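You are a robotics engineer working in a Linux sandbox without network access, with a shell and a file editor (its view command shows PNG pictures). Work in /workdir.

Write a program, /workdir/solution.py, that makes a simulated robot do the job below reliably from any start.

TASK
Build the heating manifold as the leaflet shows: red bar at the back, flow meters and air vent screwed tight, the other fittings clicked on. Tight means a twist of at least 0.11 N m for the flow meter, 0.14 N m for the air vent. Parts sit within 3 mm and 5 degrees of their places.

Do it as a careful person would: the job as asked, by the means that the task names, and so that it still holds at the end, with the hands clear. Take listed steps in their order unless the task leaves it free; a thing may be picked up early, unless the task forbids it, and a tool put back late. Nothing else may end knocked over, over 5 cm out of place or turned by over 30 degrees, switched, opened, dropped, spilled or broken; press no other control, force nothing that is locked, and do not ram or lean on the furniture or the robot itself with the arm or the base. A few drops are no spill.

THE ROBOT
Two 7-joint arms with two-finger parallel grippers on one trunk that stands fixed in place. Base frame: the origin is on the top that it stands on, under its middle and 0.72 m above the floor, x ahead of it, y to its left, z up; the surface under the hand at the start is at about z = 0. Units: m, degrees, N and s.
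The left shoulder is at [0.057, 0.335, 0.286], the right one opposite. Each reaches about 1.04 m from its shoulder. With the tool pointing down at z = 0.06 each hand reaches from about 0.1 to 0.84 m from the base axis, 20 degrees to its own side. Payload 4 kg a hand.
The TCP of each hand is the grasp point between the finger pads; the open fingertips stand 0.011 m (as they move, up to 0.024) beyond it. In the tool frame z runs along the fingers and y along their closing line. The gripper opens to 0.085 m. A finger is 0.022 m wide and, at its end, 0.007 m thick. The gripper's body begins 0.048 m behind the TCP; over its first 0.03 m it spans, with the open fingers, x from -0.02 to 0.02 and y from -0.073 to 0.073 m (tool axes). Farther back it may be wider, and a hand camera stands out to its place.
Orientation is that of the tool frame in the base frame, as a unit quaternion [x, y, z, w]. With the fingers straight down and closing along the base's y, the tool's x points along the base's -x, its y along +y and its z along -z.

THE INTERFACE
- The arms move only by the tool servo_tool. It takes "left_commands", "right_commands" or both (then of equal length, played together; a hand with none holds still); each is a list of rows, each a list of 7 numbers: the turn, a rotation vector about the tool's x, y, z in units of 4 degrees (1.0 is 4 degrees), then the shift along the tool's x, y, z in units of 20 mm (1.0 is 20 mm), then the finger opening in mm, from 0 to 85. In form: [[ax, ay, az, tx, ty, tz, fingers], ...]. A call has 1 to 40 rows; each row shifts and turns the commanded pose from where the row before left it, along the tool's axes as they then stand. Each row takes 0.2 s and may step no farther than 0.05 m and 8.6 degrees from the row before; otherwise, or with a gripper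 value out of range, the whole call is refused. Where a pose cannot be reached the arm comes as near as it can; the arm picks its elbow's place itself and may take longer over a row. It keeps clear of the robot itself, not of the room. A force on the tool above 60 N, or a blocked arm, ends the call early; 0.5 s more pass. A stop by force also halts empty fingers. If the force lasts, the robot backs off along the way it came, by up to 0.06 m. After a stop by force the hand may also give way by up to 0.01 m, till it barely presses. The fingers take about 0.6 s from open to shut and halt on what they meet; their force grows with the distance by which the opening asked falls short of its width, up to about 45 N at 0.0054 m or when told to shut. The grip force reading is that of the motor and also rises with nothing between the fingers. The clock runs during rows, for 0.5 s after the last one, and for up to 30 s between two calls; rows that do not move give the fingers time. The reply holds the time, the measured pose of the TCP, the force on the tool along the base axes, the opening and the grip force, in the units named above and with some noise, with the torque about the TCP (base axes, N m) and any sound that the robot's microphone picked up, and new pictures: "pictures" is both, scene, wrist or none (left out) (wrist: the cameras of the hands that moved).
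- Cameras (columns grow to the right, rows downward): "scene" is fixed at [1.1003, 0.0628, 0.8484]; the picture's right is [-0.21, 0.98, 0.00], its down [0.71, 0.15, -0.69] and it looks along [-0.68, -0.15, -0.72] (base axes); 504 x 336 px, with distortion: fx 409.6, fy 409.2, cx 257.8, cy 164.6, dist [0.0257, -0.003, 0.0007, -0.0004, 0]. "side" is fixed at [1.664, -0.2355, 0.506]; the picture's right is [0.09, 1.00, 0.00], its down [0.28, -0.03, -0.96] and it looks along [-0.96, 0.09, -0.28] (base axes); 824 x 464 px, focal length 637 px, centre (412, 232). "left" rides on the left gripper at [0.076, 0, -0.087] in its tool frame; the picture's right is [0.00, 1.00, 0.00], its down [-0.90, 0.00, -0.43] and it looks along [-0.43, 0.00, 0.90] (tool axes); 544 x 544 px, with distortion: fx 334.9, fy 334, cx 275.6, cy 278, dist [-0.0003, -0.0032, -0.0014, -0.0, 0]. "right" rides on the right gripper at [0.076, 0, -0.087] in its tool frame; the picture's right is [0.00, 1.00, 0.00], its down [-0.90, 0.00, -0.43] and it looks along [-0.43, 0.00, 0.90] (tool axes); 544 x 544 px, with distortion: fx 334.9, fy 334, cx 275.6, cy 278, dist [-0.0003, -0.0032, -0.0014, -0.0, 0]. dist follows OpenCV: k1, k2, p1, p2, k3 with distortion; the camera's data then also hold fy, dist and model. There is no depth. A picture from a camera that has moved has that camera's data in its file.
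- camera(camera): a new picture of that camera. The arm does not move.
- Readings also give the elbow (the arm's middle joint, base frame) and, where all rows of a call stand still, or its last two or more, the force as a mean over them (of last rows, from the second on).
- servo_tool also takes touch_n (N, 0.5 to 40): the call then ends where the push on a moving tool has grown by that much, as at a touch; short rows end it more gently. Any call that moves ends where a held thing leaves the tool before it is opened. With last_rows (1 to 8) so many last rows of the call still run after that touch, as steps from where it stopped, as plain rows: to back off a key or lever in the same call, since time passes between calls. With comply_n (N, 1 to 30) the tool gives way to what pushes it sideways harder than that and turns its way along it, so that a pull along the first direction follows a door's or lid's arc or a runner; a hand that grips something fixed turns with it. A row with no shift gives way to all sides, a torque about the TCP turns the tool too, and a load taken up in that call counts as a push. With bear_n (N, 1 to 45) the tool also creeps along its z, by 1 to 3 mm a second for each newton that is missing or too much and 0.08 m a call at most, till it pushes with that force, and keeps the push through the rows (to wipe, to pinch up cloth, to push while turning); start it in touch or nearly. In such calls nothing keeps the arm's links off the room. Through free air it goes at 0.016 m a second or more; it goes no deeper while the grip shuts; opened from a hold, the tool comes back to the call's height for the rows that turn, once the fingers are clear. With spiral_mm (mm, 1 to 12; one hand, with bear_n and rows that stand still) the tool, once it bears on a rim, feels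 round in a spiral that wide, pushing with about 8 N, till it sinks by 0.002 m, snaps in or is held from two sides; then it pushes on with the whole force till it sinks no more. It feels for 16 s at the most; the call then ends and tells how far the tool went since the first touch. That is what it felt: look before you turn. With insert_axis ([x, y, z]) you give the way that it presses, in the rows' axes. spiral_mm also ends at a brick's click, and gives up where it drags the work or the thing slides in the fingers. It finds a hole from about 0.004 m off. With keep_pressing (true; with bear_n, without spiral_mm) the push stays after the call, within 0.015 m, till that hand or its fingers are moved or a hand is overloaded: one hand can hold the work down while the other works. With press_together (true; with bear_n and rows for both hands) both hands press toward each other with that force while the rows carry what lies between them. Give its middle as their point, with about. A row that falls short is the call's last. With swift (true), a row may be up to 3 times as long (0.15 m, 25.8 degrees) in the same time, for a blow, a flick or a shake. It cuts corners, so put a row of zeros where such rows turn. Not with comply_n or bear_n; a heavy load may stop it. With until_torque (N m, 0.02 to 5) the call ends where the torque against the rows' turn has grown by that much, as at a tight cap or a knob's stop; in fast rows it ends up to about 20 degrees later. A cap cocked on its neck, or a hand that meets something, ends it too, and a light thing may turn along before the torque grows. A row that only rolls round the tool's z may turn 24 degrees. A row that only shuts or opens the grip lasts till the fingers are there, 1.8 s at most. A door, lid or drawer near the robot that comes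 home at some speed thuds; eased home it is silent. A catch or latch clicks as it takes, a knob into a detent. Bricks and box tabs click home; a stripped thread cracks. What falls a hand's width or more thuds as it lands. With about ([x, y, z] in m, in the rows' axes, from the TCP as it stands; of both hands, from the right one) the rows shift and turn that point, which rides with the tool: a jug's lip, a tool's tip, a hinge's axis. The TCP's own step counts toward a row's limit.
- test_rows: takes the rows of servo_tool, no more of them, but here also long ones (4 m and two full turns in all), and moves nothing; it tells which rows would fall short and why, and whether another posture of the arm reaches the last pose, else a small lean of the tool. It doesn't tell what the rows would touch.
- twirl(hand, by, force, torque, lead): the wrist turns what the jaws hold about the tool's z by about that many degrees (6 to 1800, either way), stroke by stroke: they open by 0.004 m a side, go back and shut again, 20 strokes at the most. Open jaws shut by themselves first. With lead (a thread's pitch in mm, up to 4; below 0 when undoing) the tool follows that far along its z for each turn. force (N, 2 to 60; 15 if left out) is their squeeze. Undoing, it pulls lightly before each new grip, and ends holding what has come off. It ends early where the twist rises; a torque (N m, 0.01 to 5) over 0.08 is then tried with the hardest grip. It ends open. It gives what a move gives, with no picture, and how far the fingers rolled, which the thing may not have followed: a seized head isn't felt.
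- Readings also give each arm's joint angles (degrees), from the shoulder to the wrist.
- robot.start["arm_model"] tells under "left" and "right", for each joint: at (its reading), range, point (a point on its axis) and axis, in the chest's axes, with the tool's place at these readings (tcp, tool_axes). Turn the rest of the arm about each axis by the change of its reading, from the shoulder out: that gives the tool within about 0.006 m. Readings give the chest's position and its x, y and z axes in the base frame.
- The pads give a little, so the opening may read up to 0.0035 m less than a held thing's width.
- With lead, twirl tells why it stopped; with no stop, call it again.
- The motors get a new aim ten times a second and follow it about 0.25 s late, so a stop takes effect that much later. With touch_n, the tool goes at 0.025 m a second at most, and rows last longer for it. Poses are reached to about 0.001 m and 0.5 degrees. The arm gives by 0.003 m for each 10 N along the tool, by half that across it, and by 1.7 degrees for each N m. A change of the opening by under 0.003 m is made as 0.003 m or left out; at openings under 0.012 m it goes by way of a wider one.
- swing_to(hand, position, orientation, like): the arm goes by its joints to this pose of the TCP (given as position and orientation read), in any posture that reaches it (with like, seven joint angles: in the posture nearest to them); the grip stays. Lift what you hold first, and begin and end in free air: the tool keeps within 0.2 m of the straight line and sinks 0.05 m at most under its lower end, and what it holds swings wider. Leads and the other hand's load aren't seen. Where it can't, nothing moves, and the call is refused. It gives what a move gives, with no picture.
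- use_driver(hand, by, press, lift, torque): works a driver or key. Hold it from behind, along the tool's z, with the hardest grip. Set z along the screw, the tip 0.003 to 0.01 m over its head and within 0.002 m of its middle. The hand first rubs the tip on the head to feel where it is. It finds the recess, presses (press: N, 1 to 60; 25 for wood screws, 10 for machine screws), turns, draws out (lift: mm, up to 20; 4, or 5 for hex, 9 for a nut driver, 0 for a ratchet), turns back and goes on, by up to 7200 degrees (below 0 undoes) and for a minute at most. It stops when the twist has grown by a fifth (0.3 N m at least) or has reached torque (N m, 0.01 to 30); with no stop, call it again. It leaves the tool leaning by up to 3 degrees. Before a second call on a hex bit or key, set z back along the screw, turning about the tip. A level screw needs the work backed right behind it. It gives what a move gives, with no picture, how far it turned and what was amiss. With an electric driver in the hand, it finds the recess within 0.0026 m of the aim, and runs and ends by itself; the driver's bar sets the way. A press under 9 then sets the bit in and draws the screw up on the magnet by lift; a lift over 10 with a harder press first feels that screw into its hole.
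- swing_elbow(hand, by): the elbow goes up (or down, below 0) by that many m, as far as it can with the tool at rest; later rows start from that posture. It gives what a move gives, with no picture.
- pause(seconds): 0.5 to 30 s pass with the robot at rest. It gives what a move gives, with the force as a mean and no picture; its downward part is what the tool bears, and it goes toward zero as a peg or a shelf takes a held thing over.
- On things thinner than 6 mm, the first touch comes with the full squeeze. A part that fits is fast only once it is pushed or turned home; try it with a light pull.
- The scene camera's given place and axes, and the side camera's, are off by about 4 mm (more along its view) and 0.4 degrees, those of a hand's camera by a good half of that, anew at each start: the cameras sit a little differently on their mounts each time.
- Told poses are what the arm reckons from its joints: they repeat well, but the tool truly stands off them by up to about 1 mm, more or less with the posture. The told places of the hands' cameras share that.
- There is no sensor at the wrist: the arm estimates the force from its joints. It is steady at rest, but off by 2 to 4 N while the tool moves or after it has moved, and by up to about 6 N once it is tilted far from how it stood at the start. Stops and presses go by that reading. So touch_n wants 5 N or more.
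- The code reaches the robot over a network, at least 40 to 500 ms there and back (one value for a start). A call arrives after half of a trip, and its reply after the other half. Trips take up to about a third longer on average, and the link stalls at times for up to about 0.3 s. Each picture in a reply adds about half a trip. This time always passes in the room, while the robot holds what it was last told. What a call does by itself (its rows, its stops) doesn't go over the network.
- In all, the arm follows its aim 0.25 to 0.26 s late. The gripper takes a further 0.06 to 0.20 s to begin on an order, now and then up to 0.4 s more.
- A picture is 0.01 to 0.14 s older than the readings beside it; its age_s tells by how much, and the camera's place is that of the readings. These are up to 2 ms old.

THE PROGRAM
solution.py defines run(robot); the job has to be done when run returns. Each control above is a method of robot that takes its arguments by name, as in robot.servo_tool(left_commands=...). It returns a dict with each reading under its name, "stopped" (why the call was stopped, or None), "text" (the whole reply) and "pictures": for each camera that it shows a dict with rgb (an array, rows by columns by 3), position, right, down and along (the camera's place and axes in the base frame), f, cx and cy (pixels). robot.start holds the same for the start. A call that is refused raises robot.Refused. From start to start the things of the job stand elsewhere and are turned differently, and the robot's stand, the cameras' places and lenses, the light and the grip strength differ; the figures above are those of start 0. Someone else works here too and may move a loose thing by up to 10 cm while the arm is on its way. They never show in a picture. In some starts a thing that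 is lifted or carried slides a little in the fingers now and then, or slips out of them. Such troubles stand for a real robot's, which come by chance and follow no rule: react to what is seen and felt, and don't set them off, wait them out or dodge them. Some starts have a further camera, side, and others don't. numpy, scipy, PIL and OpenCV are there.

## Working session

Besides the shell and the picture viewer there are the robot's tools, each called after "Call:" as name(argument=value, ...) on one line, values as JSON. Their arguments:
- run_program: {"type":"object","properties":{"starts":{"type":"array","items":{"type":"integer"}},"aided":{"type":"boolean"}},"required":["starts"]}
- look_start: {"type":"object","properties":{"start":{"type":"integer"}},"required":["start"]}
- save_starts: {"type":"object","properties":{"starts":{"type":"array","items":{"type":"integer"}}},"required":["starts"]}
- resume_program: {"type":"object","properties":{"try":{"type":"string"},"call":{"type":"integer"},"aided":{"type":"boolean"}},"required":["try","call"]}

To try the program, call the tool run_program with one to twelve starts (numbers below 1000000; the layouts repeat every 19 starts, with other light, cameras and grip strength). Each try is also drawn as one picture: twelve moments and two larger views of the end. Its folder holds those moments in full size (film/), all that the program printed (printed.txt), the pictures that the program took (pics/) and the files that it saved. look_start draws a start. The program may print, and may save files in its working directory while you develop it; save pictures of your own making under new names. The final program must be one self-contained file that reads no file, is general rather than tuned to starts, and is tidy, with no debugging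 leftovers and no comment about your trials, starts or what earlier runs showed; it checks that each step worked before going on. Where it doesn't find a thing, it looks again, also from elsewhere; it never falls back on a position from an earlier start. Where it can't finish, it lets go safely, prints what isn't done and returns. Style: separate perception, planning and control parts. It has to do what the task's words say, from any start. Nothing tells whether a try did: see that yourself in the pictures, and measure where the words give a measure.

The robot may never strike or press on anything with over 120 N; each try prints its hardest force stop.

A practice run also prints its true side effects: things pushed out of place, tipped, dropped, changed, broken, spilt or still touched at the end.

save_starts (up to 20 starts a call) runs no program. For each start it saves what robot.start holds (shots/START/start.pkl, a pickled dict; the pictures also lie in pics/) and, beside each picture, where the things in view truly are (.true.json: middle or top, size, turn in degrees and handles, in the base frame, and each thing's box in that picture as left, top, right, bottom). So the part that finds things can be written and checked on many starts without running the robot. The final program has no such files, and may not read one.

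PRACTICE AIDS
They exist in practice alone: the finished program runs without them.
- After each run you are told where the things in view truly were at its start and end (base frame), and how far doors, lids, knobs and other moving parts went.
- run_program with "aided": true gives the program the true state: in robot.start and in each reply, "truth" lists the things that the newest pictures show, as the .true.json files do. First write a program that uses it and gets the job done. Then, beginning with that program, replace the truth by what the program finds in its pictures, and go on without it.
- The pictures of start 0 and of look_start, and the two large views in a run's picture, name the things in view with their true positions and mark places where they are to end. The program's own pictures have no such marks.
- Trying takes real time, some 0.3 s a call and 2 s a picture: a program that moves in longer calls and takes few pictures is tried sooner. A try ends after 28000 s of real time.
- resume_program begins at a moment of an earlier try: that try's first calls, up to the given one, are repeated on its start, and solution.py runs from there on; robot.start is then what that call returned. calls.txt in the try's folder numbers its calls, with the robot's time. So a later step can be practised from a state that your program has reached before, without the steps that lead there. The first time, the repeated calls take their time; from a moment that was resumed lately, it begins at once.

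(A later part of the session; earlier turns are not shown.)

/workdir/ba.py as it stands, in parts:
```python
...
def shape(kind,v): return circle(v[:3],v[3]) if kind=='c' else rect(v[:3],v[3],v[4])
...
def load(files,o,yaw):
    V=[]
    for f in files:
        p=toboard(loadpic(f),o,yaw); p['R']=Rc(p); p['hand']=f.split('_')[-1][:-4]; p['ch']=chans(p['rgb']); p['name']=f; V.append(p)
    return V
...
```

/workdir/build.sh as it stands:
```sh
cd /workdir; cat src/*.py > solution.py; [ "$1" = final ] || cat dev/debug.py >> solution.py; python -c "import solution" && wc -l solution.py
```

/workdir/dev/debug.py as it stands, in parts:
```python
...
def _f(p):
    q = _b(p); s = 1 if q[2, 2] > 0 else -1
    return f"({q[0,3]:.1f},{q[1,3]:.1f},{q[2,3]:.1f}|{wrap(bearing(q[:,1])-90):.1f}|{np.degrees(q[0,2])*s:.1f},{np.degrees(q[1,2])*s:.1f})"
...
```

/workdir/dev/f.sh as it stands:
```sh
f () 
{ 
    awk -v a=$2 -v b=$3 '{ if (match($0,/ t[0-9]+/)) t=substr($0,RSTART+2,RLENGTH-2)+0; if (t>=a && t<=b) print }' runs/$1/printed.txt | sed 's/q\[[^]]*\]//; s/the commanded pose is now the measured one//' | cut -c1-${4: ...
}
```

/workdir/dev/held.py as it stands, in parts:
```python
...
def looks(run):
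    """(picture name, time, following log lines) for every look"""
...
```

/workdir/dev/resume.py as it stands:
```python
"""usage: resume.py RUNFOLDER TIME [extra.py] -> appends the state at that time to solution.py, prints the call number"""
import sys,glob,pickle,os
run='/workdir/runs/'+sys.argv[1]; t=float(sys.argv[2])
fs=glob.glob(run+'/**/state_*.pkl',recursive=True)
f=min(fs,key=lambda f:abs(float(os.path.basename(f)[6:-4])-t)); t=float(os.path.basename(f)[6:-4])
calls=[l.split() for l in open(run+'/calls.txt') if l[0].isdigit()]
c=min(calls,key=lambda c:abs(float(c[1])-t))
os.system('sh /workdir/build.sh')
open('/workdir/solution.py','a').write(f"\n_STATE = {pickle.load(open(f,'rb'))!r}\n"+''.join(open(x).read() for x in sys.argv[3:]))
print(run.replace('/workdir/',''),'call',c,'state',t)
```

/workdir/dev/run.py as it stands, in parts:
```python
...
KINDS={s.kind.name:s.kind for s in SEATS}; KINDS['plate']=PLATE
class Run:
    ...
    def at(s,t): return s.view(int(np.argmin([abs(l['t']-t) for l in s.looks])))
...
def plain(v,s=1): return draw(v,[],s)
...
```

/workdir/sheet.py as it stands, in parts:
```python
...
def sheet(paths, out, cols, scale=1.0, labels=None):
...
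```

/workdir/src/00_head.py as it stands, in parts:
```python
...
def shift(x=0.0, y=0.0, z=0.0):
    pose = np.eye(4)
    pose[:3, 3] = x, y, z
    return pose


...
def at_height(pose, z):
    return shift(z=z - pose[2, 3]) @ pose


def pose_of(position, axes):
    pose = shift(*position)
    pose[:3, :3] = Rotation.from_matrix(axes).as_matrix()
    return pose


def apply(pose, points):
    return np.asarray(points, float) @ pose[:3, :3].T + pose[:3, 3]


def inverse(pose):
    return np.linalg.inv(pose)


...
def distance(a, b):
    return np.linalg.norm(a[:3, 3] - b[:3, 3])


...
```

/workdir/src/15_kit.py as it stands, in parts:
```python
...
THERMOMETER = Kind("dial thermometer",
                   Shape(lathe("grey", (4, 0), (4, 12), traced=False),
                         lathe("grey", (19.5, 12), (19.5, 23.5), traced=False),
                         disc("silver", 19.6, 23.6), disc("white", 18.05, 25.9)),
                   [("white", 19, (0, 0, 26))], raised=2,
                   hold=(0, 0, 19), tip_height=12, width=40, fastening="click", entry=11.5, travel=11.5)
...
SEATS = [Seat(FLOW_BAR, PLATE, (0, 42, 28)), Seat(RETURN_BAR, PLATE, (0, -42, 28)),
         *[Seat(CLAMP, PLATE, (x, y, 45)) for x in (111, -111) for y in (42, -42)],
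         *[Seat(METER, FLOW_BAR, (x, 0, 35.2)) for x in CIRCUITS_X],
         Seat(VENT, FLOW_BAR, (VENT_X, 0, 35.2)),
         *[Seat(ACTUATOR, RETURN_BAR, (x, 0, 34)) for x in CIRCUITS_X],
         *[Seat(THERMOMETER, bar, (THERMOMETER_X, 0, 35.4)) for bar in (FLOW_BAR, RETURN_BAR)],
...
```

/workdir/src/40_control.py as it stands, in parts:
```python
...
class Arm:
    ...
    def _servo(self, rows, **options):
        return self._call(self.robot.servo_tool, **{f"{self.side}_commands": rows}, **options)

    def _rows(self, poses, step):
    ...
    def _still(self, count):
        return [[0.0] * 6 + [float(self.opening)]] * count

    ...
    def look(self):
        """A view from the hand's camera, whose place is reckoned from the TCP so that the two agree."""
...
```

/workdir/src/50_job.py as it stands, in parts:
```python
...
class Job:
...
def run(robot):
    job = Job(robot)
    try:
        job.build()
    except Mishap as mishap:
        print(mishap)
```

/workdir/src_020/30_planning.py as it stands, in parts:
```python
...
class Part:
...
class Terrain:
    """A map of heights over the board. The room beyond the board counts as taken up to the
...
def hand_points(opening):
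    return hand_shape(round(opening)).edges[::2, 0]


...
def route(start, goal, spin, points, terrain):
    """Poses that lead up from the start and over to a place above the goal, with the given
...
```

View /workdir/runs/022_start45/film.png

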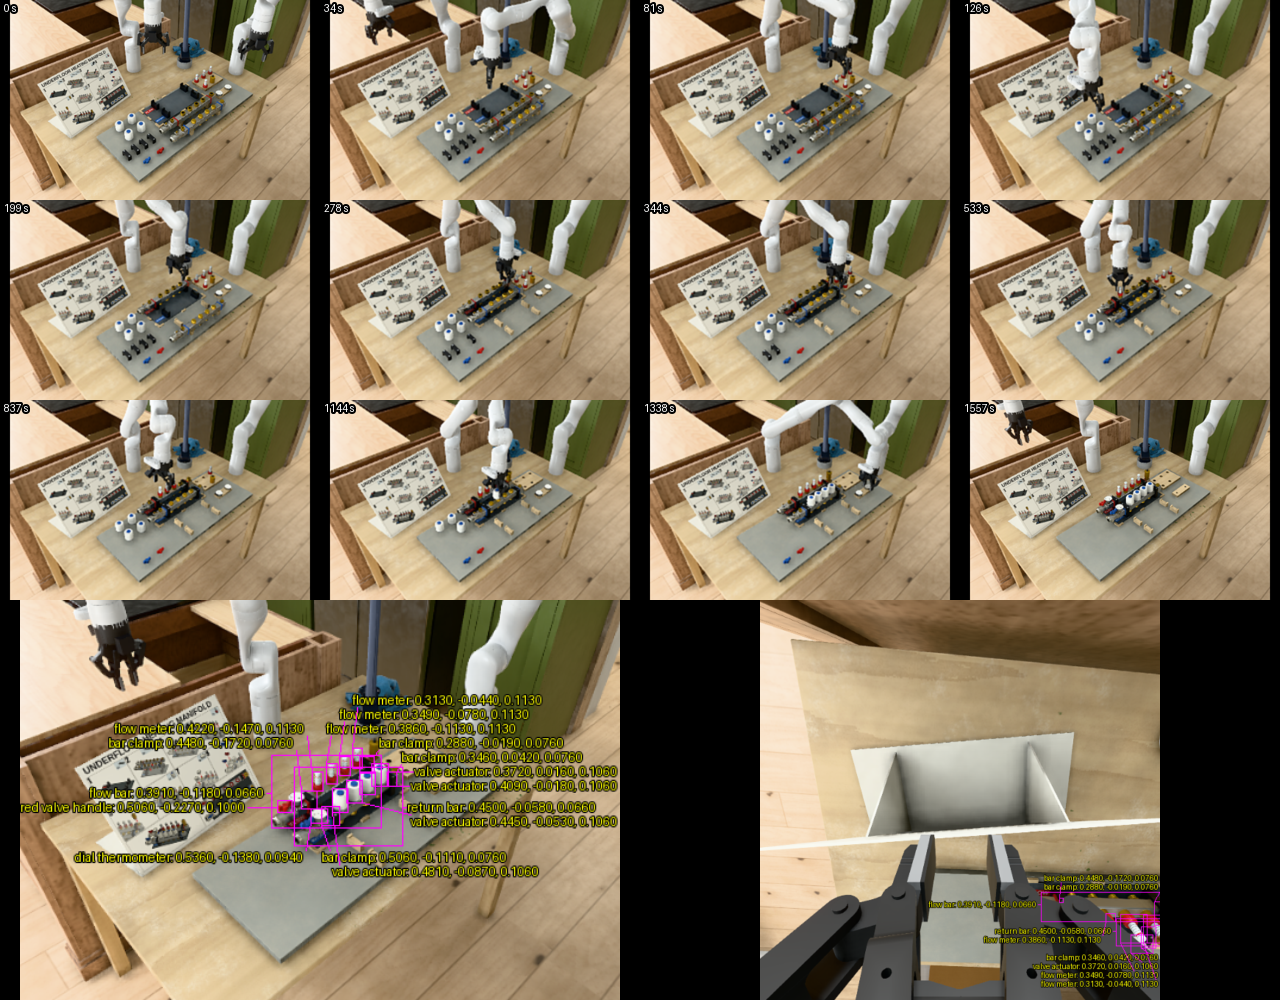

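```bash
cd /workdir && . dev/f.sh; f 022_start45 1300 1452 175; grep -h 'CAL\|DET plate' runs/022_start45/printed.txt
```

```text
    r t1302 12r touch_n (67.9,-48.1,139.0|0.2|-0.1,-0.0) F[-0.4  0.8 -0.2] g40.0  
    r t1303 1r pictures (67.9,-48.3,139.3|0.2|-0.3,0.0) F[-0.4  0.8 -0.1] g40.0  
  HELD valve actuator  (68.8,-47.9,97.6|-0.1|-0.2,-0.2) d[ 0. -0.  0.] rot[0. 0. 0.] err[-1.6 -1.6 -0.9] tilt 1 s 0.64 0.64
    r t1307 14r touch_n (67.7,-47.5,122.8|0.7|0.1,0.3) F[2.1 0.4 1.4] g40.0  stopped in row 14 (right hand): TOUCH; 
    r t1308 6r  (67.7,-48.0,122.6|0.7|-0.0,0.4) F[1.8 1.8 6.8] g40.0  
    r t1310 6r  (68.1,-48.1,122.7|0.7|-0.0,0.4) F[ 1.7  4.  12.8] g40.0  
    r t1312 6r  (67.9,-48.2,122.6|0.7|-0.2,0.4) F[ 2.6  4.6 18.4] g40.0  
    r t1314 6r  (68.2,-47.7,121.6|0.7|-0.2,0.4) F[ 1.1  6.9 22.7] g40.0  heard: snap
    r t1316 4r  (68.2,-47.7,121.6|0.7|-0.2,0.4) F[ 1.1  3.3 10.7] g40.0  
    r t1317 3r  (68.3,-47.8,121.6|0.7|-0.2,0.4) F[1.2 1.5 4.9] g40.0  
    r t1319 1r  (68.2,-47.7,121.6|0.7|-0.2,0.4) F[1.1 0.1 0.3] g52.7  
    r t1321 7r  (67.2,-47.0,162.3|0.2|0.2,0.1) F[-0.3 -0.1 -0.7] g52.7  
    r t1322 1r pictures (67.3,-47.0,162.3|0.2|0.2,0.1) F[-0.4 -0.1 -0.7] g52.7  
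  LOC plate+14 (-6.8,-6.4,18.4|0.1|-0.0,0.0) d[-0.2  0.1  0.4] s0.76
  LOC return bar+3 (-7.0,-47.3,46.4|0.0|-0.0,0.0) d[-0.1  0.1  0.4] s0.82 err[-2.1 -0.8  0.4] tilt 0
  LOC valve actuator+0 (68.2,-47.6,80.4|0.0|-0.0,0.0) d[ 0.3 -0.4  0.4] s0.86 err[-2.1 -1.3 -0.1] tilt 0
== dial thermometer at (-150, 0) mm on the flow bar t1321.7 real 2062
  PLAN right part(298.7,-127.6,20.0|-0.0|-0.0,0.0) tool(298.7,-127.6,54.4|-0.0|-0.0,0.0) place yaw 0 cost 7
    r t1323 1r  (67.3,-47.0,162.3|0.2|0.2,0.1) F[-0.4 -0.1 -0.7] g56.7  
    r t1327 16r  (299.0,-126.3,116.3|0.3|0.1,0.0) F[-0.9  0.4 -0.5] g56.7  
    r t1328 1r pictures (299.0,-126.4,116.5|0.3|-0.0,0.1) F[-0.9  0.4 -0.5] g56.7  
  LOC dial thermometer+0 (296.6,-131.6,20.2|-0.0|-0.0,0.0) d[-2.1 -4.   0.2] s0.71 err[79.  -3.5  0.2] tilt 0
    r t1332 17r touch_n (297.1,-132.3,53.4|-0.2|0.1,0.0) F[-0.6  0.8  1.2] g56.7  
    r t1333 1r pictures (297.1,-132.4,53.6|-0.2|0.1,0.0) F[-0.6  0.8  1.1] g56.7  
  LOC dial thermometer+0 (296.8,-131.3,20.6|-0.0|-0.0,0.0) d[0.2 0.3 0.6] s0.61 err[79.2 -3.2  0.6] tilt 0
    r t1335 4r  (297.0,-130.8,53.3|-0.2|0.1,0.0) F[-0.8  0.7  0.7] g56.7  
    r t1337 1r  (296.5,-131.7,53.4|-0.4|-0.2,0.2) F[-1.2 -1.5  2.4] g40.0  
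    r t1338 1r pictures (296.6,-131.6,53.2|-0.4|-0.1,0.3) F[-1.8 -3.8  0.2] g40.0  
  GRIP dial thermometer (296.9,-131.4,20.0|-0.0|-0.0,0.0) d[ 0.1 -0.2  0. ] s0.49 err[79.4 -3.4 -0. ] tilt 0
    r t1345 31r  (-117.7,33.6,193.1|-0.2|0.0,-0.1) F[ 1.4  1.1 -0.1] g40.0  
    r t1346 1r pictures (-117.6,33.4,193.1|-0.2|0.0,-0.1) F[ 1.3  1.1 -0.1] g40.0  
  HELD dial thermometer SLID (-116.9,33.6,161.0|0.3|-4.0,-0.4) d[-0.4 -0.3 -1.1] rot[ 0.  -4.1 -0. ] err[-336.7  151.6  140.9] tilt 0 s 0.32 0.41 0.58
  LOC plate+15 (-7.3,0.6,18.3|0.1|-0.0,0.0) d[-0.5  6.9  0.3] s0.60
  LOC flow bar+5 (-6.6,43.7,46.0|0.1|-0.0,0.0) d[-0.4 -0.1  0. ] s0.57 err[-1.5 -0.4  0. ] tilt 0
    r t1348 6r  (-155.4,43.6,152.9|-0.2|4.0,0.3) F[0.4 0.6 0. ] g40.0  
    r t1350 8r touch_n (-155.1,43.2,130.5|-0.3|4.0,0.3) F[-0.4  0.4  0.8] g40.0  
    r t1351 1r pictures (-155.1,43.0,130.8|-0.3|4.0,0.3) F[-0.5  0.4  0.7] g40.0  
  HELD dial thermometer  (-156.6,43.0,98.7|0.1|-0.0,-0.0) d[ 0.   0.1 -0. ] rot[0. 0. 0.] err[-375.6  161.2   78.7] tilt 0 s 0.55 0.53
    r t1354 13r touch_n (-155.8,43.0,121.3|-0.3|4.1,0.3) F[-1.6  0.7 -3.4] g40.0  stopped in row 9 (right hand): TOUCH; 
    r t1356 6r  (-155.6,43.2,121.1|-0.2|4.2,0.5) F[-2.8 -0.6  2.6] g40.0  
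    r t1358 6r  (-155.8,43.0,120.8|-0.2|4.2,0.5) F[-2.1  0.9  9. ] g40.0  
    r t1360 6r  (-155.7,43.0,119.7|-0.2|4.2,0.6) F[-1.1  2.7 14.8] g40.0  
    r t1361 6r  (-155.9,42.8,118.6|-0.3|4.3,0.4) F[-1.7  4.4 18.8] g40.0  
    r t1363 6r  (-155.7,42.9,115.3|-0.3|4.5,0.6) F[-2.4  3.1 16.6] g40.0  heard: snap
    r t1365 4r  (-155.7,42.9,115.3|-0.3|4.5,0.6) F[-3.7  0.8  8.6] g40.0  
    r t1366 3r  (-155.8,42.8,115.3|-0.3|4.1,0.5) F[-2.5 -0.9  2.8] g40.0  
    r t1367 1r  (-154.0,43.3,114.4|-0.3|3.9,0.1) F[-1.5  0.5  0.1] g52.1  
    r t1369 6r  (-155.3,43.9,143.6|-0.3|3.8,0.3) F[-1.8  0.2 -0.8] g52.1  
    r t1370 1r pictures (-155.2,44.0,143.5|-0.3|3.8,0.3) F[-1.8  0.2 -0.8] g52.1  
  LOC plate+15 (-7.6,0.7,18.0|0.1|-0.0,0.0) d[-0.3  0.1  0. ] s0.60
  LOC flow bar+5 (-7.0,43.8,46.1|0.1|-0.0,0.0) d[-0.1 -0.   0.1] s0.63 err[-2.5 -0.9  0.1] tilt 0
  LOC dial thermometer+0 (-156.3,42.9,81.6|0.1|-0.0,0.0) d[ 0.8 -0.7  0.2] s0.56 err[-375.3  161.    61.6] tilt 0
== dial thermometer at (-150, 0) mm on the return bar t1370.2 real 2138
  PLAN right part(218.3,-127.5,20.0|0.0|0.0,0.0) tool(218.3,-127.5,54.4|0.0|0.0,0.0) place yaw 0 cost 7
    r t1372 1r  (-155.1,44.0,143.6|-0.3|4.2,0.7) F[-1.7 -0.6 -0.3] g56.1  
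    r t1378 26r  (217.8,-128.1,116.2|-0.0|-0.2,-0.1) F[-0.   0.3  0.9] g56.1  
    r t1378 1r pictures (217.7,-128.2,116.4|-0.0|-0.2,-0.1) F[-0.1  0.4  1. ] g56.1  
  LOC dial thermometer+0 (217.3,-121.1,20.2|0.0|-0.0,-0.0) d[-1.   6.4  0.2] s0.69 err[-1.7 -3.   0.2] tilt 0
    r t1383 17r touch_n (217.5,-121.2,52.8|-0.0|-0.1,-0.0) F[ 0.8  0.4 -0.9] g56.1  
    r t1384 1r pictures (217.6,-121.3,53.3|-0.0|-0.1,-0.0) F[ 0.8  0.4 -0.9] g56.1  
  LOC dial thermometer+0 (217.1,-121.2,20.6|0.0|-0.0,-0.0) d[-0.2 -0.1  0.6] s0.63 err[-1.9 -3.   0.6] tilt 0
    r t1385 1r  (217.6,-121.5,53.2|0.3|-0.1,0.1) F[ 3.  -1.6 -0.5] g40.0  
    r t1386 1r pictures (217.6,-121.5,53.2|0.4|-0.2,0.2) F[ 3.5 -1.8 -0.3] g40.0  
  GRIP dial thermometer (217.5,-121.4,20.0|0.0|-0.0,0.0) d[ 0.4 -0.2  0. ] s0.51 err[-1.4 -3.2 -0. ] tilt 0
    r t1392 26r  (-117.4,-36.9,178.5|-0.0|0.3,-0.1) F[-0.9  1.   0.7] g40.0  
    r t1393 1r pictures (-117.4,-36.8,178.6|-0.0|0.3,-0.1) F[-0.8  1.1  0.7] g40.0  
  HELD dial thermometer  (-117.7,-36.8,145.4|-0.5|0.5,-0.3) d[ 0.  -0.3 -0. ] rot[-0. -0.  0.] err[-1.9 -0.7  1.4] tilt 2 s 0.37 0.39 0.53
  LOC plate+16 (-6.6,3.6,17.8|0.1|-0.0,0.0) d[ 1.   2.8 -0.2] s0.43
  LOC return bar+4 (-5.6,-36.7,46.5|0.0|-0.0,0.0) d[1.3 0.7 0.5] s0.50 err[-2.  -0.1  0.5] tilt 0
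    r t1395 6r  (-155.5,-36.7,146.2|0.6|-0.5,-0.1) F[ 0.  -0.4  0.3] g40.0  
    r t1397 6r touch_n (-155.7,-37.0,132.4|0.4|0.0,0.3) F[0.4 0.6 1.1] g40.0  
    r t1398 1r pictures (-155.7,-37.0,132.5|0.4|0.0,0.3) F[0.4 0.6 1. ] g40.0  
  HELD dial thermometer  (-155.8,-37.4,99.3|-0.0|0.2,0.1) d[-0.  -0.2  0. ] rot[-0. -0.  0.] err[-2.7 -0.5  1.3] tilt 2 s 0.39 0.25 0.51
    r t1400 14r touch_n (-155.0,-36.3,127.4|0.4|-0.4,0.6) F[0.6 1.4 2.1] g40.0  stopped in row 7 (right hand): TOUCH; 
    r t1402 6r  (-155.0,-36.4,127.3|0.4|-0.4,0.6) F[1.3 2.8 7.6] g40.0  
    r t1404 6r  (-155.0,-36.5,127.3|0.4|-0.4,0.6) F[ 2.   4.5 13.1] g40.0  
    r t1406 6r  (-155.2,-36.7,127.3|0.4|-0.4,0.6) F[ 2.9  5.9 18.4] g40.0  
    r t1408 6r  (-155.4,-37.0,126.8|0.4|-0.4,0.7) F[ 2.7  6.3 23. ] g40.0  
    r t1410 6r  (-155.8,-37.4,125.7|0.4|-0.3,0.7) F[ 3.   7.7 27.9] g40.0  
    r t1412 6r  (-157.5,-39.3,116.6|0.4|-0.0,1.2) F[-0.1  1.1 16.2] g40.0  
    r t1414 6r  (-157.5,-39.3,116.4|0.4|-0.1,1.2) F[ 0.8  2.8 21.4] g40.0  
    r t1416 6r  (-157.4,-39.6,116.2|0.4|-0.2,1.3) F[ 1.5  4.  25.3] g40.0  
    r t1418 6r  (-157.6,-39.8,115.6|0.4|-0.0,1.0) F[ 2.   5.5 30.7] g40.0  
    r t1420 6r  (-157.9,-39.7,112.4|0.4|-0.0,1.0) F[ 2.3  5.5 30.7] g39.7  
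    r t1421 6r  (-157.9,-39.9,110.0|0.4|0.0,1.1) F[ 1.1  4.3 30.8] g39.7  
    r t1423 5r  (-157.8,-40.0,110.1|0.4|0.1,0.9) F[-0.   1.  15.8] g39.7  
    r t1425 4r  (-157.7,-39.9,110.1|0.4|0.1,0.8) F[-1.6 -2.   6.6] g39.7  
    r t1426 1r pictures (-157.7,-39.9,110.1|0.4|0.1,0.8) F[-1.6 -2.   6.7] g39.7  
  HELD dial thermometer SLID (-153.0,-40.2,86.6|-0.2|-17.0,0.5) d[-4.9  0.2 -9.7] rot[ -0.  -17.5   0.2] err[-2.3 -0.4  1. ] tilt 7 s 0.25 0.26 0.51
    r t1427 1r  (-157.8,-39.8,110.0|0.4|0.1,0.8) F[0.1 0.8 1.3] g52.1  
    r t1429 5r  (-153.3,-34.2,142.3|0.6|-0.4,-0.4) F[-0.4  1.3  1.7] g52.1  
    r t1430 1r  (-153.3,-34.2,142.2|0.6|-0.4,-0.4) F[-0.5  1.2  1.6] g0.0  
    r t1433 13r touch_n (-155.3,-36.9,137.8|0.6|0.2,0.2) F[-0.4  1.7  1.4] g0.0  stopped in row 8 (right hand): TOUCH; 
    r t1435 6r  (-156.0,-36.4,137.8|0.6|0.0,0.3) F[0.6 3.  6.3] g0.0  
    r t1436 6r  (-154.2,-37.1,136.9|0.6|-0.2,0.2) F[ 3.2  5.  11.5] g0.0  
    r t1438 6r  (-154.1,-37.2,136.8|0.6|-0.2,0.3) F[ 3.6  5.7 15.9] g0.0  
    r t1440 6r  (-154.2,-37.2,136.8|0.6|-0.2,0.3) F[ 4.4  7.4 21.4] g0.0  
    r t1442 6r  (-154.4,-37.4,136.6|0.6|-0.2,0.3) F[ 5.1  8.8 26.6] g0.0  
    r t1444 6r  (-154.5,-36.4,132.7|0.4|-0.1,0.6) F[ 5.5  8.8 27.4] g0.0  heard: snap
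    r t1446 5r  (-154.5,-36.5,132.9|0.6|0.0,0.5) F[ 3.4  4.4 13. ] g0.0  
    r t1447 3r  (-154.5,-36.4,132.9|0.6|-0.1,0.3) F[2.3 2.3 5.7] g0.0  
    r t1450 9r  (-154.1,-37.0,144.4|0.5|17.2,0.6) F[ 1.2 -0.1  0. ] g0.0  
    r t1451 1r  (-154.2,-36.9,144.2|0.5|17.2,0.6) F[ 1.2 -0.1  0. ] g51.5  
    r t1452 1r pictures (-154.2,-36.9,144.3|0.5|17.2,0.6) F[1.1 0.  0. ] g51.5  
  LOC plate+16 (-7.1,2.9,18.7|0.1|-0.0,0.0) d[-0.5 -0.6  0.7] s0.56
  LOC return bar+4 (-6.1,-37.7,46.3|0.0|-0.0,0.0) d[ 0.  -0.4  0.3] s0.57 err[-1.8 -1.8  0.3] tilt 0
  LOC dial thermometer+0 (-157.0,-39.6,81.6|0.0|-0.0,0.0) d[-0.7 -1.8  0.2] s0.56 err[-3.2  0.8  0.5] tilt 0
== red valve handle at (-192, 0) mm on the flow bar t1451.8 real 2289
  PLAN right part(-294.1,-199.6,18.0|0.6|0.0,0.0) tool(-289.6,-199.6,47.3|0.6|11.9,0.1) place yaw 0 cost 67
  DET plate 0.1s (398.8,-57.5,18.0|134.9|0.0,-0.0)
  CAL [-1.73, 1.03, -2.71] [0.17, 0.07, -0.42] (-4.0,-2.1,18.0|0.6|-0.0,-0.0) s0.86
  CAL [0.16, -2.27, 0.86] [0.1, 0.19, -0.08] (-5.7,-4.8,18.0|-0.1|-0.0,-0.0) s0.71
```

```bash
cd /workdir && cat > dev/t4.py <<'E'
exec(open('/workdir/dev/run.py').read())
r=Run(sys.argv[1]); last={}
for l in r.looks:
    if not l['truth']: continue
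    row={}
    for t in l['truth']:
        if t['name'] in ('flow bar','return bar','red valve handle','dial thermometer'):
            p=apply(inverse(r.F),1000*np.array(t['centre'])); row[t['name']]=(p,t['yaw'])
    ch=[f"{k} {v[0].round(1)} {v[1]}" for k,v in row.items() if k not in last or np.linalg.norm(v[0]-last[k][0])>1.5]
    for k,v in row.items():
        if k not in last or np.linalg.norm(v[0]-last[k][0])>1.5: last[k]=v
    if ch and l['t']>float(sys.argv[2]): print(round(l['t']),*ch,sep=' | ')
print(r.looks[-1]['truth'][0])
E
python dev/t4.py 022_start45 230; grep ' t13[34][0-9] ' runs/022_start45/printed.txt | sed 's/F\[.*q\[/q[/' | cut -c1-150; grep -n ' 13[34][0-9]\.' runs/022_start45/calls.txt
```

```text
232 | return bar [-35.  -45.8  87. ] 135.0
243 | return bar [-35.7 -46.5  66. ] 135.0
1346 | flow bar [-37.3  44.   66. ] 136.0 | return bar [-36.5 -40.2  66. ] 136.0 | dial thermometer [ 219.  -118.2   33. ] 136.0 | red valve handle [-289.3 -196.2   28. ] 136.0
1393 | flow bar [-36.6  48.9  66. ] 136.0 | return bar [-35.8 -36.6  66. ] 136.0 | dial thermometer [-115.7  -36.1  157. ] 136.0 | red valve handle [-287.9 -194.8   28. ] 136.0
1398 | dial thermometer [-153.1  -36.9  111. ] 136.0
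1426 | dial thermometer [-154.5  -39.7   98. ] 137.0
1452 | dial thermometer [-153.8  -40.4   94. ] 137.0
1472 | red valve handle [-156.8   45.9  131. ] 134.0
1476 | red valve handle [-196.4   45.8  118. ] 134.0
1494 | red valve handle [-195.    44.4  100. ] 134.0
{'name': 'flow bar', 'centre': [0.391, -0.118, 0.066], 'size': [0.389, 0.038, 0.068], 'yaw': 136.0, 'tilt': 0, 'foot_top_z': [0.032, 0.1]}
    r t1332 17r touch_n (297.1,-132.3,53.4|-0.2|0.1,0.0) q[ 83  58  31  66 -29  63 -96] 
    r t1333 1r pictures (297.1,-132.4,53.6|-0.2|0.1,0.0) q[ 83  58  31  66 -29  63 -96] 
    r t1335 4r  (297.0,-130.8,53.3|-0.2|0.1,0.0) q[ 83  58  31  66 -29  63 -96] 
    r t1337 1r  (296.5,-131.7,53.4|-0.4|-0.2,0.2) q[ 83  58  31  66 -29  63 -96] 
    r t1338 1r pictures (296.6,-131.6,53.2|-0.4|-0.1,0.3) q[ 83  58  31  67 -29  63 -96] 
    r t1345 31r  (-117.7,33.6,193.1|-0.2|0.0,-0.1) q[ 49  26  38 100 -18  60 -50] 
    r t1346 1r pictures (-117.6,33.4,193.1|-0.2|0.0,-0.1) q[ 49  26  38 100 -18  60 -50] 
    r t1348 6r  (-155.4,43.6,152.9|-0.2|4.0,0.3) q[ 47  30  39 105 -20  50 -45] 
381:381 1332.5 s servo_tool
382:382 1333.4 s servo_tool
383:383 1335.0 s servo_tool
384:384 1336.8 s servo_tool
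385:385 1337.7 s servo_tool
386:386 1344.7 s servo_tool
387:387 1345.7 s servo_tool
388:388 1347.8 s servo_tool
```

```bash
cd /workdir && cat > dev/t5.py <<'E'
exec(open('/workdir/dev/run.py').read())
r=Run('022_start45'); S=pickle.load(open(r.dir+'/state_1321.7.pkl','rb')); F=r.F
parts=[Part(KINDS[n],np.array(p),None if i is None else SEATS[i]) for n,p,i in S['parts']]
v=r.at(1338); v2=r.at(1346)
th=min([p for p in parts if p.kind is THERMOMETER],key=lambda p:distance(p.pose,v.tool))
grasp=inverse(at_height(shift(*v.tool[:3,3]),20))@v.tool
T=Terrain(F,[p for p in parts if p is not th],84,16)
pts=np.r_[hand_points(40),apply(inverse(grasp),THERMOMETER.shape.corners)]
for p in route(v.tool,at_height(v2.tool,120),0,pts,T): print(apply(inverse(F),p[:3,3]).round(0),end=' ')
sheet([plain(r.at(t)) for t in (1333,1338,1346,1384,1386,1393)],'v/a.png',3)
E
python dev/t5.py
```

```text
[ 297. -132.   69.] [ 297. -132.   84.] [ 297. -132.   99.] [ 297. -132.  114.] [ 297. -132.  129.] [ 297. -132.  129.] [ 279. -124.  129.] [ 261. -117.  129.] [ 243. -110.  129.] [ 225. -103.  129.] [207. -96. 129.] [189. -89. 129.] [171. -81. 135.] [153. -74. 135.] [135. -67. 161.] [117. -60. 176.] [ 99. -53. 176.] [ 81. -46. 176.] [ 62. -38. 176.] [ 44. -31. 176.] [ 26. -24. 176.] [  8. -17. 180.] [-10. -10. 180.] [-28.  -2. 180.] [-46.   5. 180.] [-64.  12. 191.] [-82.  19. 191.] [-100.   26.  191.] [-118.   33.  191.] 
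```

View /workdir/v/a.png

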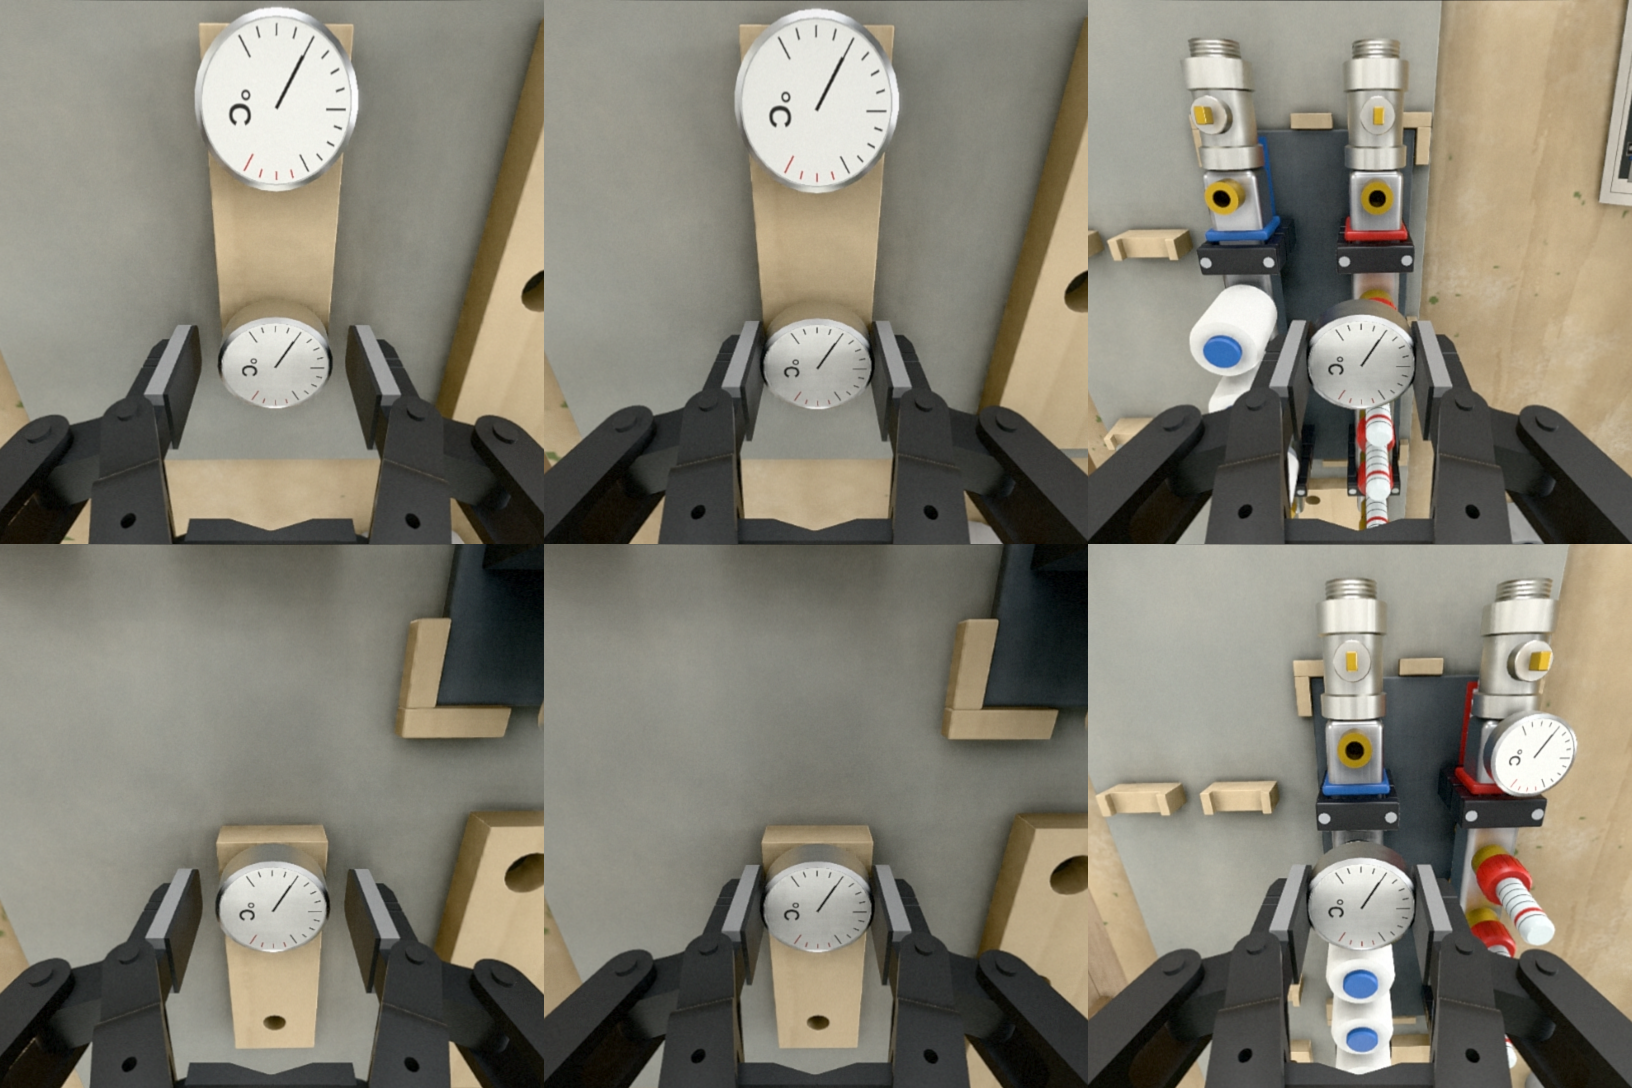

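```bash
cd /workdir && cat > dev/x_t1.py <<'E'

def _probe(self):
    arm = self.arms[1]; arm.opening = 0.0
    def tell(tag):
        arm.look()
        t = {x['name']: x for x in arm.reply['truth']}
        print(tag, _f(arm.pose), [(k, t[k]['centre'], t[k]['yaw']) for k in ('flow bar', 'dial thermometer') if k in t], arm.reply['right_elbow'])
    tell('start')
    p = arm.pose
    arm._servo(arm._rows([at_height(p, z) for z in (69, 84, 99, 114, 129, 129)], 35.0) + arm._still(2))
    tell('risen')
    way = [(279,-124,129),(261,-117,129),(243,-110,129),(225,-103,129),(207,-96,129),(189,-89,129),(171,-81,135),(153,-74,135),(135,-67,161),(117,-60,176),(99,-53,176),(81,-46,176),(62,-38,176),(44,-31,176),(26,-24,176),(8,-17,180),(-10,-10,180),(-28,-2,180),(-46,5,180),(-64,12,191),(-82,19,191),(-100,26,191),(-118,33,191)]
    poses = [pose_of(apply(self.frame, w), p[:3, :3]) for w in way]
    for a in range(0, len(poses), 4):
        arm._servo(arm._rows(poses[a:a+4], 35.0) + arm._still(2)); tell(f'leg {a}')
Job.assemble = _probe
E
python dev/resume.py 022_start45 1321.7 dev/x_t1.py
```

```text
1340 solution.py
runs/022_start45 call ['377', '1321.7', 's', 'servo_tool'] state 1321.7
```

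Call:
resume_program(try="runs/022_start45", call=385, aided=true)

```text
start 45: the program ran to its end; ended at 1360 s after 15 calls; force stops 0; side effects: loop manifold gauge1 is still touched; picture: runs/023_start45/film.png
truly, at the start (base frame, m): flow bar middle [0.518, 0.009, 0.056], turned 135.0 degrees; return bar middle [0.569, 0.06, 0.056], turned 135.0 degrees; bar clamp middle [0.679, -0.17, 0.031], turned 135.0 degrees; bar clamp middle [0.713, -0.204, 0.031], turned 135.0 degrees; bar clamp middle [0.747, -0.238, 0.031], turned 135.0 degrees; bar clamp middle [0.781, -0.272, 0.031], turned 135.0 degrees; flow meter middle [0.223, 0.067, 0.052], turned 135.0 degrees; valve actuator middle [0.564, -0.277, 0.044], turned 135.0 degrees; flow meter middle [0.179, 0.111, 0.052], turned 135.0 degrees; valve actuator middle [0.617, -0.33, 0.044], turned 135.0 degrees; flow meter middle [0.135, 0.155, 0.052], turned 135.0 degrees; valve actuator middle [0.617, -0.224, 0.044], turned 135.0 degrees; flow meter middle [0.271, 0.115, 0.052], turned 135.0 degrees; valve actuator middle [0.67, -0.277, 0.044], turned 135.0 degrees; dial thermometer middle [0.336, 0.187, 0.033], turned 135.0 degrees; red valve handle middle [0.746, -0.124, 0.028], turned 135.0 degrees
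truly, at the end (base frame, m): flow bar middle [0.393, -0.116, 0.066], turned 136.0 degrees; return bar middle [0.453, -0.056, 0.066], turned 136.0 degrees; bar clamp middle [0.349, 0.044, 0.076], turned -44.0 degrees; bar clamp middle [0.291, -0.016, 0.076], turned -44.0 degrees; bar clamp middle [0.509, -0.111, 0.076], turned -44.0 degrees; bar clamp middle [0.45, -0.171, 0.076], turned -44.0 degrees; flow meter middle [0.388, -0.111, 0.113], turned 137.0 degrees; valve actuator middle [0.376, 0.019, 0.106], turned 136.0 degrees; flow meter middle [0.352, -0.076, 0.113], turned 137.0 degrees; valve actuator middle [0.412, -0.016, 0.106], turned 136.0 degrees; flow meter middle [0.316, -0.041, 0.113], turned 138.0 degrees; valve actuator middle [0.448, -0.051, 0.106], turned 136.0 degrees; flow meter middle [0.424, -0.146, 0.113], turned 138.0 degrees; valve actuator middle [0.484, -0.086, 0.106], turned 134.0 degrees; dial thermometer middle [0.327, 0.18, 0.033], turned 136.0 degrees; red valve handle middle [0.742, -0.124, 0.028], turned 136.0 degrees
                                                                                                                                                                                                                                                                                                                                                                                                                                                                                                                                                                                                                                                                                                                                                                                                                                                                                                                                                                                                                                                                                                                                                                                                                                                                                                                                                                             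                                                                                                                                                                                                                                                                                                                                                                                                                                                                                                                                                                                                                                                                                                                                                                                                                                                                                                                                                                                                                                                                                                                                                                                     
END t1359 real 1868 cpu 2 open 4
```

```bash
cd /workdir && grep -v '^ *$' runs/023_start45/printed.txt | cut -c1-210 | head -12; grep -h -A3 'GRIP dial' runs/022_*/printed.txt | grep -c . ; grep -h -B1 'GRIP dial' runs/022_*/printed.txt | grep pictures | sed 's/q\[.*//' | cut -c1-120
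```

```text
    r t1339 1r pictures (296.4,-131.7,53.2|-0.4|-0.2,0.4) F[-1.6 -4.2  0.4] g40.0 q[ 83  58  31  67 -29  63 -96] 
start (296.4,-131.7,53.2|-0.4|-0.2,0.4) [('flow bar', [0.397, -0.11, 0.066], 135.0), ('dial thermometer', [0.336, 0.187, 0.033], 135.0)] [0.111, 0.0229, 0.5079]
    r t1341 8r  (296.3,-132.2,129.4|-0.2|-0.3,-0.1) F[-0.3 -1.8 -1.3] g40.0 q[ 82  53  32  62 -26  72 -98] 
    r t1342 1r pictures (296.1,-132.1,128.9|-0.2|-0.3,-0.1) F[-0.2 -1.9 -1.3] g40.0 q[ 82  53  32  62 -26  72 -98] 
risen (296.1,-132.1,128.9|-0.2|-0.3,-0.1) [('flow bar', [0.393, -0.116, 0.066], 136.0), ('dial thermometer', [0.327, 0.18, 0.033], 136.0)] [0.1111, 0.003, 0.5382]
    r t1344 6r  (225.0,-102.6,129.9|-0.2|0.1,0.3) F[1.9 0.5 0. ] g40.0 q[ 81  46  34  77 -26  65 -90] 
    r t1345 1r pictures (224.7,-102.7,129.6|-0.2|0.1,0.3) F[2.  0.7 0.1] g40.0 q[ 81  46  34  77 -26  65 -90] 
leg 0 (224.7,-102.7,129.6|-0.2|0.1,0.3) [('flow bar', [0.393, -0.116, 0.066], 136.0), ('dial thermometer', [0.327, 0.18, 0.033], 136.0)] [0.1139, -0.0291, 0.575]
    r t1347 6r  (153.3,-73.7,135.2|-0.7|-0.1,0.6) F[ 0.2  0.4 -2. ] g40.0 q[ 77  40  34  88 -25  59 -82] 
    r t1348 1r pictures (153.4,-73.7,135.1|-0.7|-0.1,0.5) F[ 0.1  0.4 -2. ] g40.0 q[ 77  40  34  88 -25  59 -82] 
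leg 4 (153.4,-73.7,135.1|-0.7|-0.1,0.5) [('flow bar', [0.393, -0.116, 0.066], 136.0), ('dial thermometer', [0.327, 0.18, 0.033], 136.0)] [0.1291, -0.0661, 0.6061]
    r t1350 6r  (80.9,-46.5,175.9|-0.2|-0.3,0.6) F[-0.1  0.6 -0.3] g40.0 q[ 72  33  37  93 -22  61 -74] 
99
    r t1275 1r pictures (293.6,-126.5,54.5|0.2|0.3,0.1) F[-0.2 -0.5 -0.3] g39.9 
    r t1320 1r pictures (214.0,-126.5,54.9|-0.1|-0.0,-0.3) F[0.4 0.4 0.2] g39.9 
    r t1370 1r pictures (290.5,-129.3,54.3|0.1|-0.1,-0.0) F[1.1 1.1 1.4] g39.9 
    r t1423 1r pictures (210.4,-128.5,53.9|0.1|-0.0,-0.0) F[0.4 0.8 0.7] g39.9 
    l t1454 1r pictures (313.7,-123.0,55.4|0.1|-0.2,0.0) F[-1.3 -2.4  0.5] g40.0 
    l t1511 1r pictures (233.5,-121.7,54.1|-0.4|0.3,0.2) F[ 1.  -0.3 -1.8] g40.0 
    l t1412 1r pictures (296.8,-121.1,53.5|0.3|-0.2,-0.2) F[-1.  -1.5  2.6] g40.0 
    l t1462 1r pictures (216.7,-121.3,54.9|-0.1|-0.3,0.2) F[-0.7 -0.9  2.5] g40.0 
    r t1331 1r pictures (308.2,-138.2,54.7|-0.2|-0.1,-0.1) F[-2.4  1.9  1.2] g40.0 
    r t1382 1r pictures (228.1,-137.7,55.0|-0.2|-0.1,-0.0) F[-1.2  0.8  0.9] g40.0 
    l t1325 1r pictures (289.1,-131.3,54.6|0.1|0.2,-0.1) F[ 2.2 -2.3 -0.4] g40.1 
    l t1379 1r pictures (209.4,-131.2,55.1|-0.2|0.1,0.1) F[ 1.  -2.3 -3. ] g40.1 
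    r t1338 1r pictures (296.6,-131.6,53.2|-0.4|-0.1,0.3) F[-1.8 -3.8  0.2] g40.0 
    r t1386 1r pictures (217.6,-121.5,53.2|0.4|-0.2,0.2) F[ 3.5 -1.8 -0.3] g40.0 
    r t1244 1r pictures (300.6,-122.4,54.0|0.2|-0.0,-0.0) F[-1.   3.1  3.9] g39.9 
    r t1289 1r pictures (220.3,-122.8,54.4|-0.4|0.0,-0.1) F[0.9 0.4 2.6] g39.9 
    l t1327 1r pictures (303.2,-125.5,54.4|-0.2|-0.3,-0.2) F[ 1.5 -0.2  1.1] g40.0 
    l t1376 1r pictures (223.8,-125.4,54.9|-0.2|0.3,-0.2) F[ 2.  -0.1  1.2] g40.0 
    r t1245 1r pictures (307.8,-130.6,54.6|-0.0|0.1,0.1) F[ 0.8 -0.1  2.5] g39.9 
    r t1293 1r pictures (227.6,-130.4,54.7|0.1|0.1,0.1) F[1.3 1.6 3.2] g39.9 
```

```bash
cd /workdir && python -c "
import pickle,numpy as np
for n in range(19):
    try: s=pickle.load(open(f'shots/{n}/start.pkl','rb'))
    except Exception as e: print(n,e); continue
    print(n,*[f\"{np.round(s[k+'_joint angles']).astype(int).tolist()} {np.round(1000*np.array(s[k+'_position'])).astype(int).tolist()}\".replace(', ',',') for k in ('left','right')], np.round(1000*np.array(s['chest position'])), round(s['chest axes'][0][1],3))
"; . dev/f.sh; f 022_start35 1560 1600 170 | head -24
```

```text
0 [-30,23,-74,86,22,87,136] [416,196,352] [-18,20,-54,92,16,77,141] [422,-181,305] [  0.  -0. 286.] -0.0
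1 [-20,25,-50,82,19,82,150] [488,238,318] [-35,33,-72,90,32,80,140] [474,-266,282] [  0.  -0. 286.] -0.0
2 [-42,21,-78,97,21,79,141] [396,233,315] [-16,31,-54,82,25,79,142] [504,-203,282] [  0.   0. 286.] -0.0
3 [16,2,-15,94,1,84,148] [340,162,365] [8,21,-30,84,11,77,141] [444,-118,301] [ -0.  -0. 286.] 0.0
4 [30,19,60,101,-17,70,-145] [430,434,265] [49,22,2,69,0,89,132] [376,24,359] [  0.  -0. 286.] 0.0
5 [-41,38,-100,93,37,93,121] [398,230,336] [-24,23,24,70,-9,89,-133] [428,-629,357] [ -0.  -0. 286.] -0.0
6 [16,8,32,89,-4,84,-164] [422,399,361] [31,30,-10,80,5,71,138] [459,-26,239] [  0.   0. 286.] 0.0
7 [-35,35,-81,81,35,92,138] [478,258,338] [-24,24,24,80,-10,78,-132] [428,-630,292] [ -0.  -0. 286.] 0.0
8 [4,28,44,83,-20,77,-140] [501,514,270] [45,22,-1,87,0,71,134] [376,-3,264] [  0.  -0. 286.] 0.0
9 [-3,14,-31,94,7,74,151] [420,188,302] [-31,24,13,83,-6,74,-136] [428,-630,272] [ -0.   0. 286.] 0.0
10 [-7,12,-35,90,7,80,152] [417,195,335] [-25,23,23,75,-9,84,-133] [428,-629,328] [ -0.   0. 286.] -0.0
11 [Errno 2] No such file or directory: 'shots/11/start.pkl'
12 [-36,38,-81,88,38,86,134] [477,261,291] [13,21,-24,80,8,81,142] [447,-107,322] [ -0.   0. 286.] -0.0
13 [-10,12,-34,100,7,70,154] [407,214,283] [6,19,-31,79,10,84,143] [442,-129,344] [ -0.   0. 286.] -0.0
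14 [-18,25,26,80,-11,77,-136] [455,600,286] [47,20,1,73,0,87,134] [376,8,353] [  0.   0. 286.] 0.0
15 [134,-45,78,89,45,99,128] [461,289,330] [-28,23,17,78,-7,80,-135] [427,-630,309] [  0.  -0. 286.] -0.0
16 [-2,17,29,85,-8,80,-148] [451,497,323] [44,20,-2,81,1,78,134] [376,-3,308] [  0.  -0. 286.] 0.0
17 [-20,31,-56,85,26,78,143] [498,218,275] [-21,24,28,77,-11,82,-131] [427,-629,316] [  0.   0. 286.] -0.0
18 [-14,18,27,93,-8,71,-138] [411,560,273] [44,21,-4,81,1,78,132] [376,2,302] [  0.  -0. 286.] 0.0
    r t1563 18r  (-373.4,-189.7,117.9|-179.4|-0.1,-0.1) F[-0.7  0.8  3.2] g32.0  
    r t1564 1r pictures (-373.4,-189.6,118.1|-179.4|-0.1,-0.1) F[-0.7  0.7  3.2] g32.0  
  LOC blue valve handle+0 (-372.3,-190.6,18.0|0.2|-0.0,0.0) d[-0.  -0.2 -0. ] s0.68
    r t1568 18r touch_n (-372.0,-190.6,45.8|-179.4|-0.1,-0.1) F[ 0.4 -0.6  3.8] g32.0  
    r t1569 1r pictures (-372.0,-190.6,46.0|-179.4|-0.1,-0.1) F[ 0.4 -0.6  3.9] g32.0  
  LOC blue valve handle+0 (-371.6,-190.7,17.9|0.3|-0.0,0.0) d[ 0.7 -0.  -0.1] s0.62
    r t1570 1r  (-372.0,-190.5,45.8|-179.4|-0.1,-0.1) F[ 0.4 -0.8  3.8] g16.0  
    r t1571 1r pictures (-372.0,-190.5,45.9|-179.4|-0.1,-0.1) F[ 0.5 -0.7  3.8] g16.0  
  GRIP blue valve handle (-371.6,-190.5,18.0|0.4|-0.0,0.0) d[ 0.1  0.1 -0. ] s0.53
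    r t1574 20r  (-325.6,-138.9,125.1|-179.4|0.0,-0.2) F[0.9 0.5 2.6] g0.0  stopped in row 11 (right hand): the held thing left the tool; 
!! MISHAP the right arm was stopped: stopped in row 11 (right hand): the held thing left the tool;  t1574
blue valve handle at (-192, 0) mm on the return bar: the right arm was stopped: stopped in row 11 (right hand): the held thing left the tool; 
    r t1575 1r  (-325.6,-139.0,125.1|-179.4|0.0,-0.2) F[0.9 0.3 2.6] g12.0  
    r t1577 6r  (-325.7,-138.9,155.0|-179.4|0.0,-0.2) F[ 0.8 -0.8  2.8] g12.0  
    r t1579 1r  (-325.7,-138.8,154.7|-179.4|0.1,-0.1) F[ 0.8 -0.9  2.9] g84.8  
    r t1581 9r  (-325.2,-139.5,220.0|-179.9|-0.1,0.1) F[-1.7 -1.2  3.8] g84.8  
    r t1582 1r pictures (-325.2,-139.5,220.1|-179.9|-0.1,0.1) F[-1.7 -1.2  3.8] g84.8  
  DET blue valve handle 0.4s (-346.6,-162.9,18.0|0.8|0.0,0.0)
  PLAN right part(-346.6,-162.9,18.0|0.8|0.0,0.0) tool(-346.6,-162.9,45.7|-179.2|0.0,0.0) place yaw 0 cost 7
    r t1584 1r  (-325.2,-139.5,220.1|-179.9|-0.1,0.1) F[-1.8 -1.2  3.8] g31.5  
    r t1586 7r  (-346.8,-162.2,132.9|-179.4|-0.0,-0.0) F[1.6 0.4 4.9] g31.5  
    r t1587 1r pictures (-346.8,-162.3,133.2|-179.4|-0.0,-0.0) F[1.6 0.4 4.9] g31.5  
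  LOC blue valve handle+0 (-346.4,-162.8,18.0|0.5|0.0,0.0) d[ 0.2  0.1 -0. ] s0.70
    r t1592 21r touch_n (-345.9,-162.2,45.0|-179.4|-0.0,-0.0) F[ 0.7 -0.1  4. ] g31.5  
```

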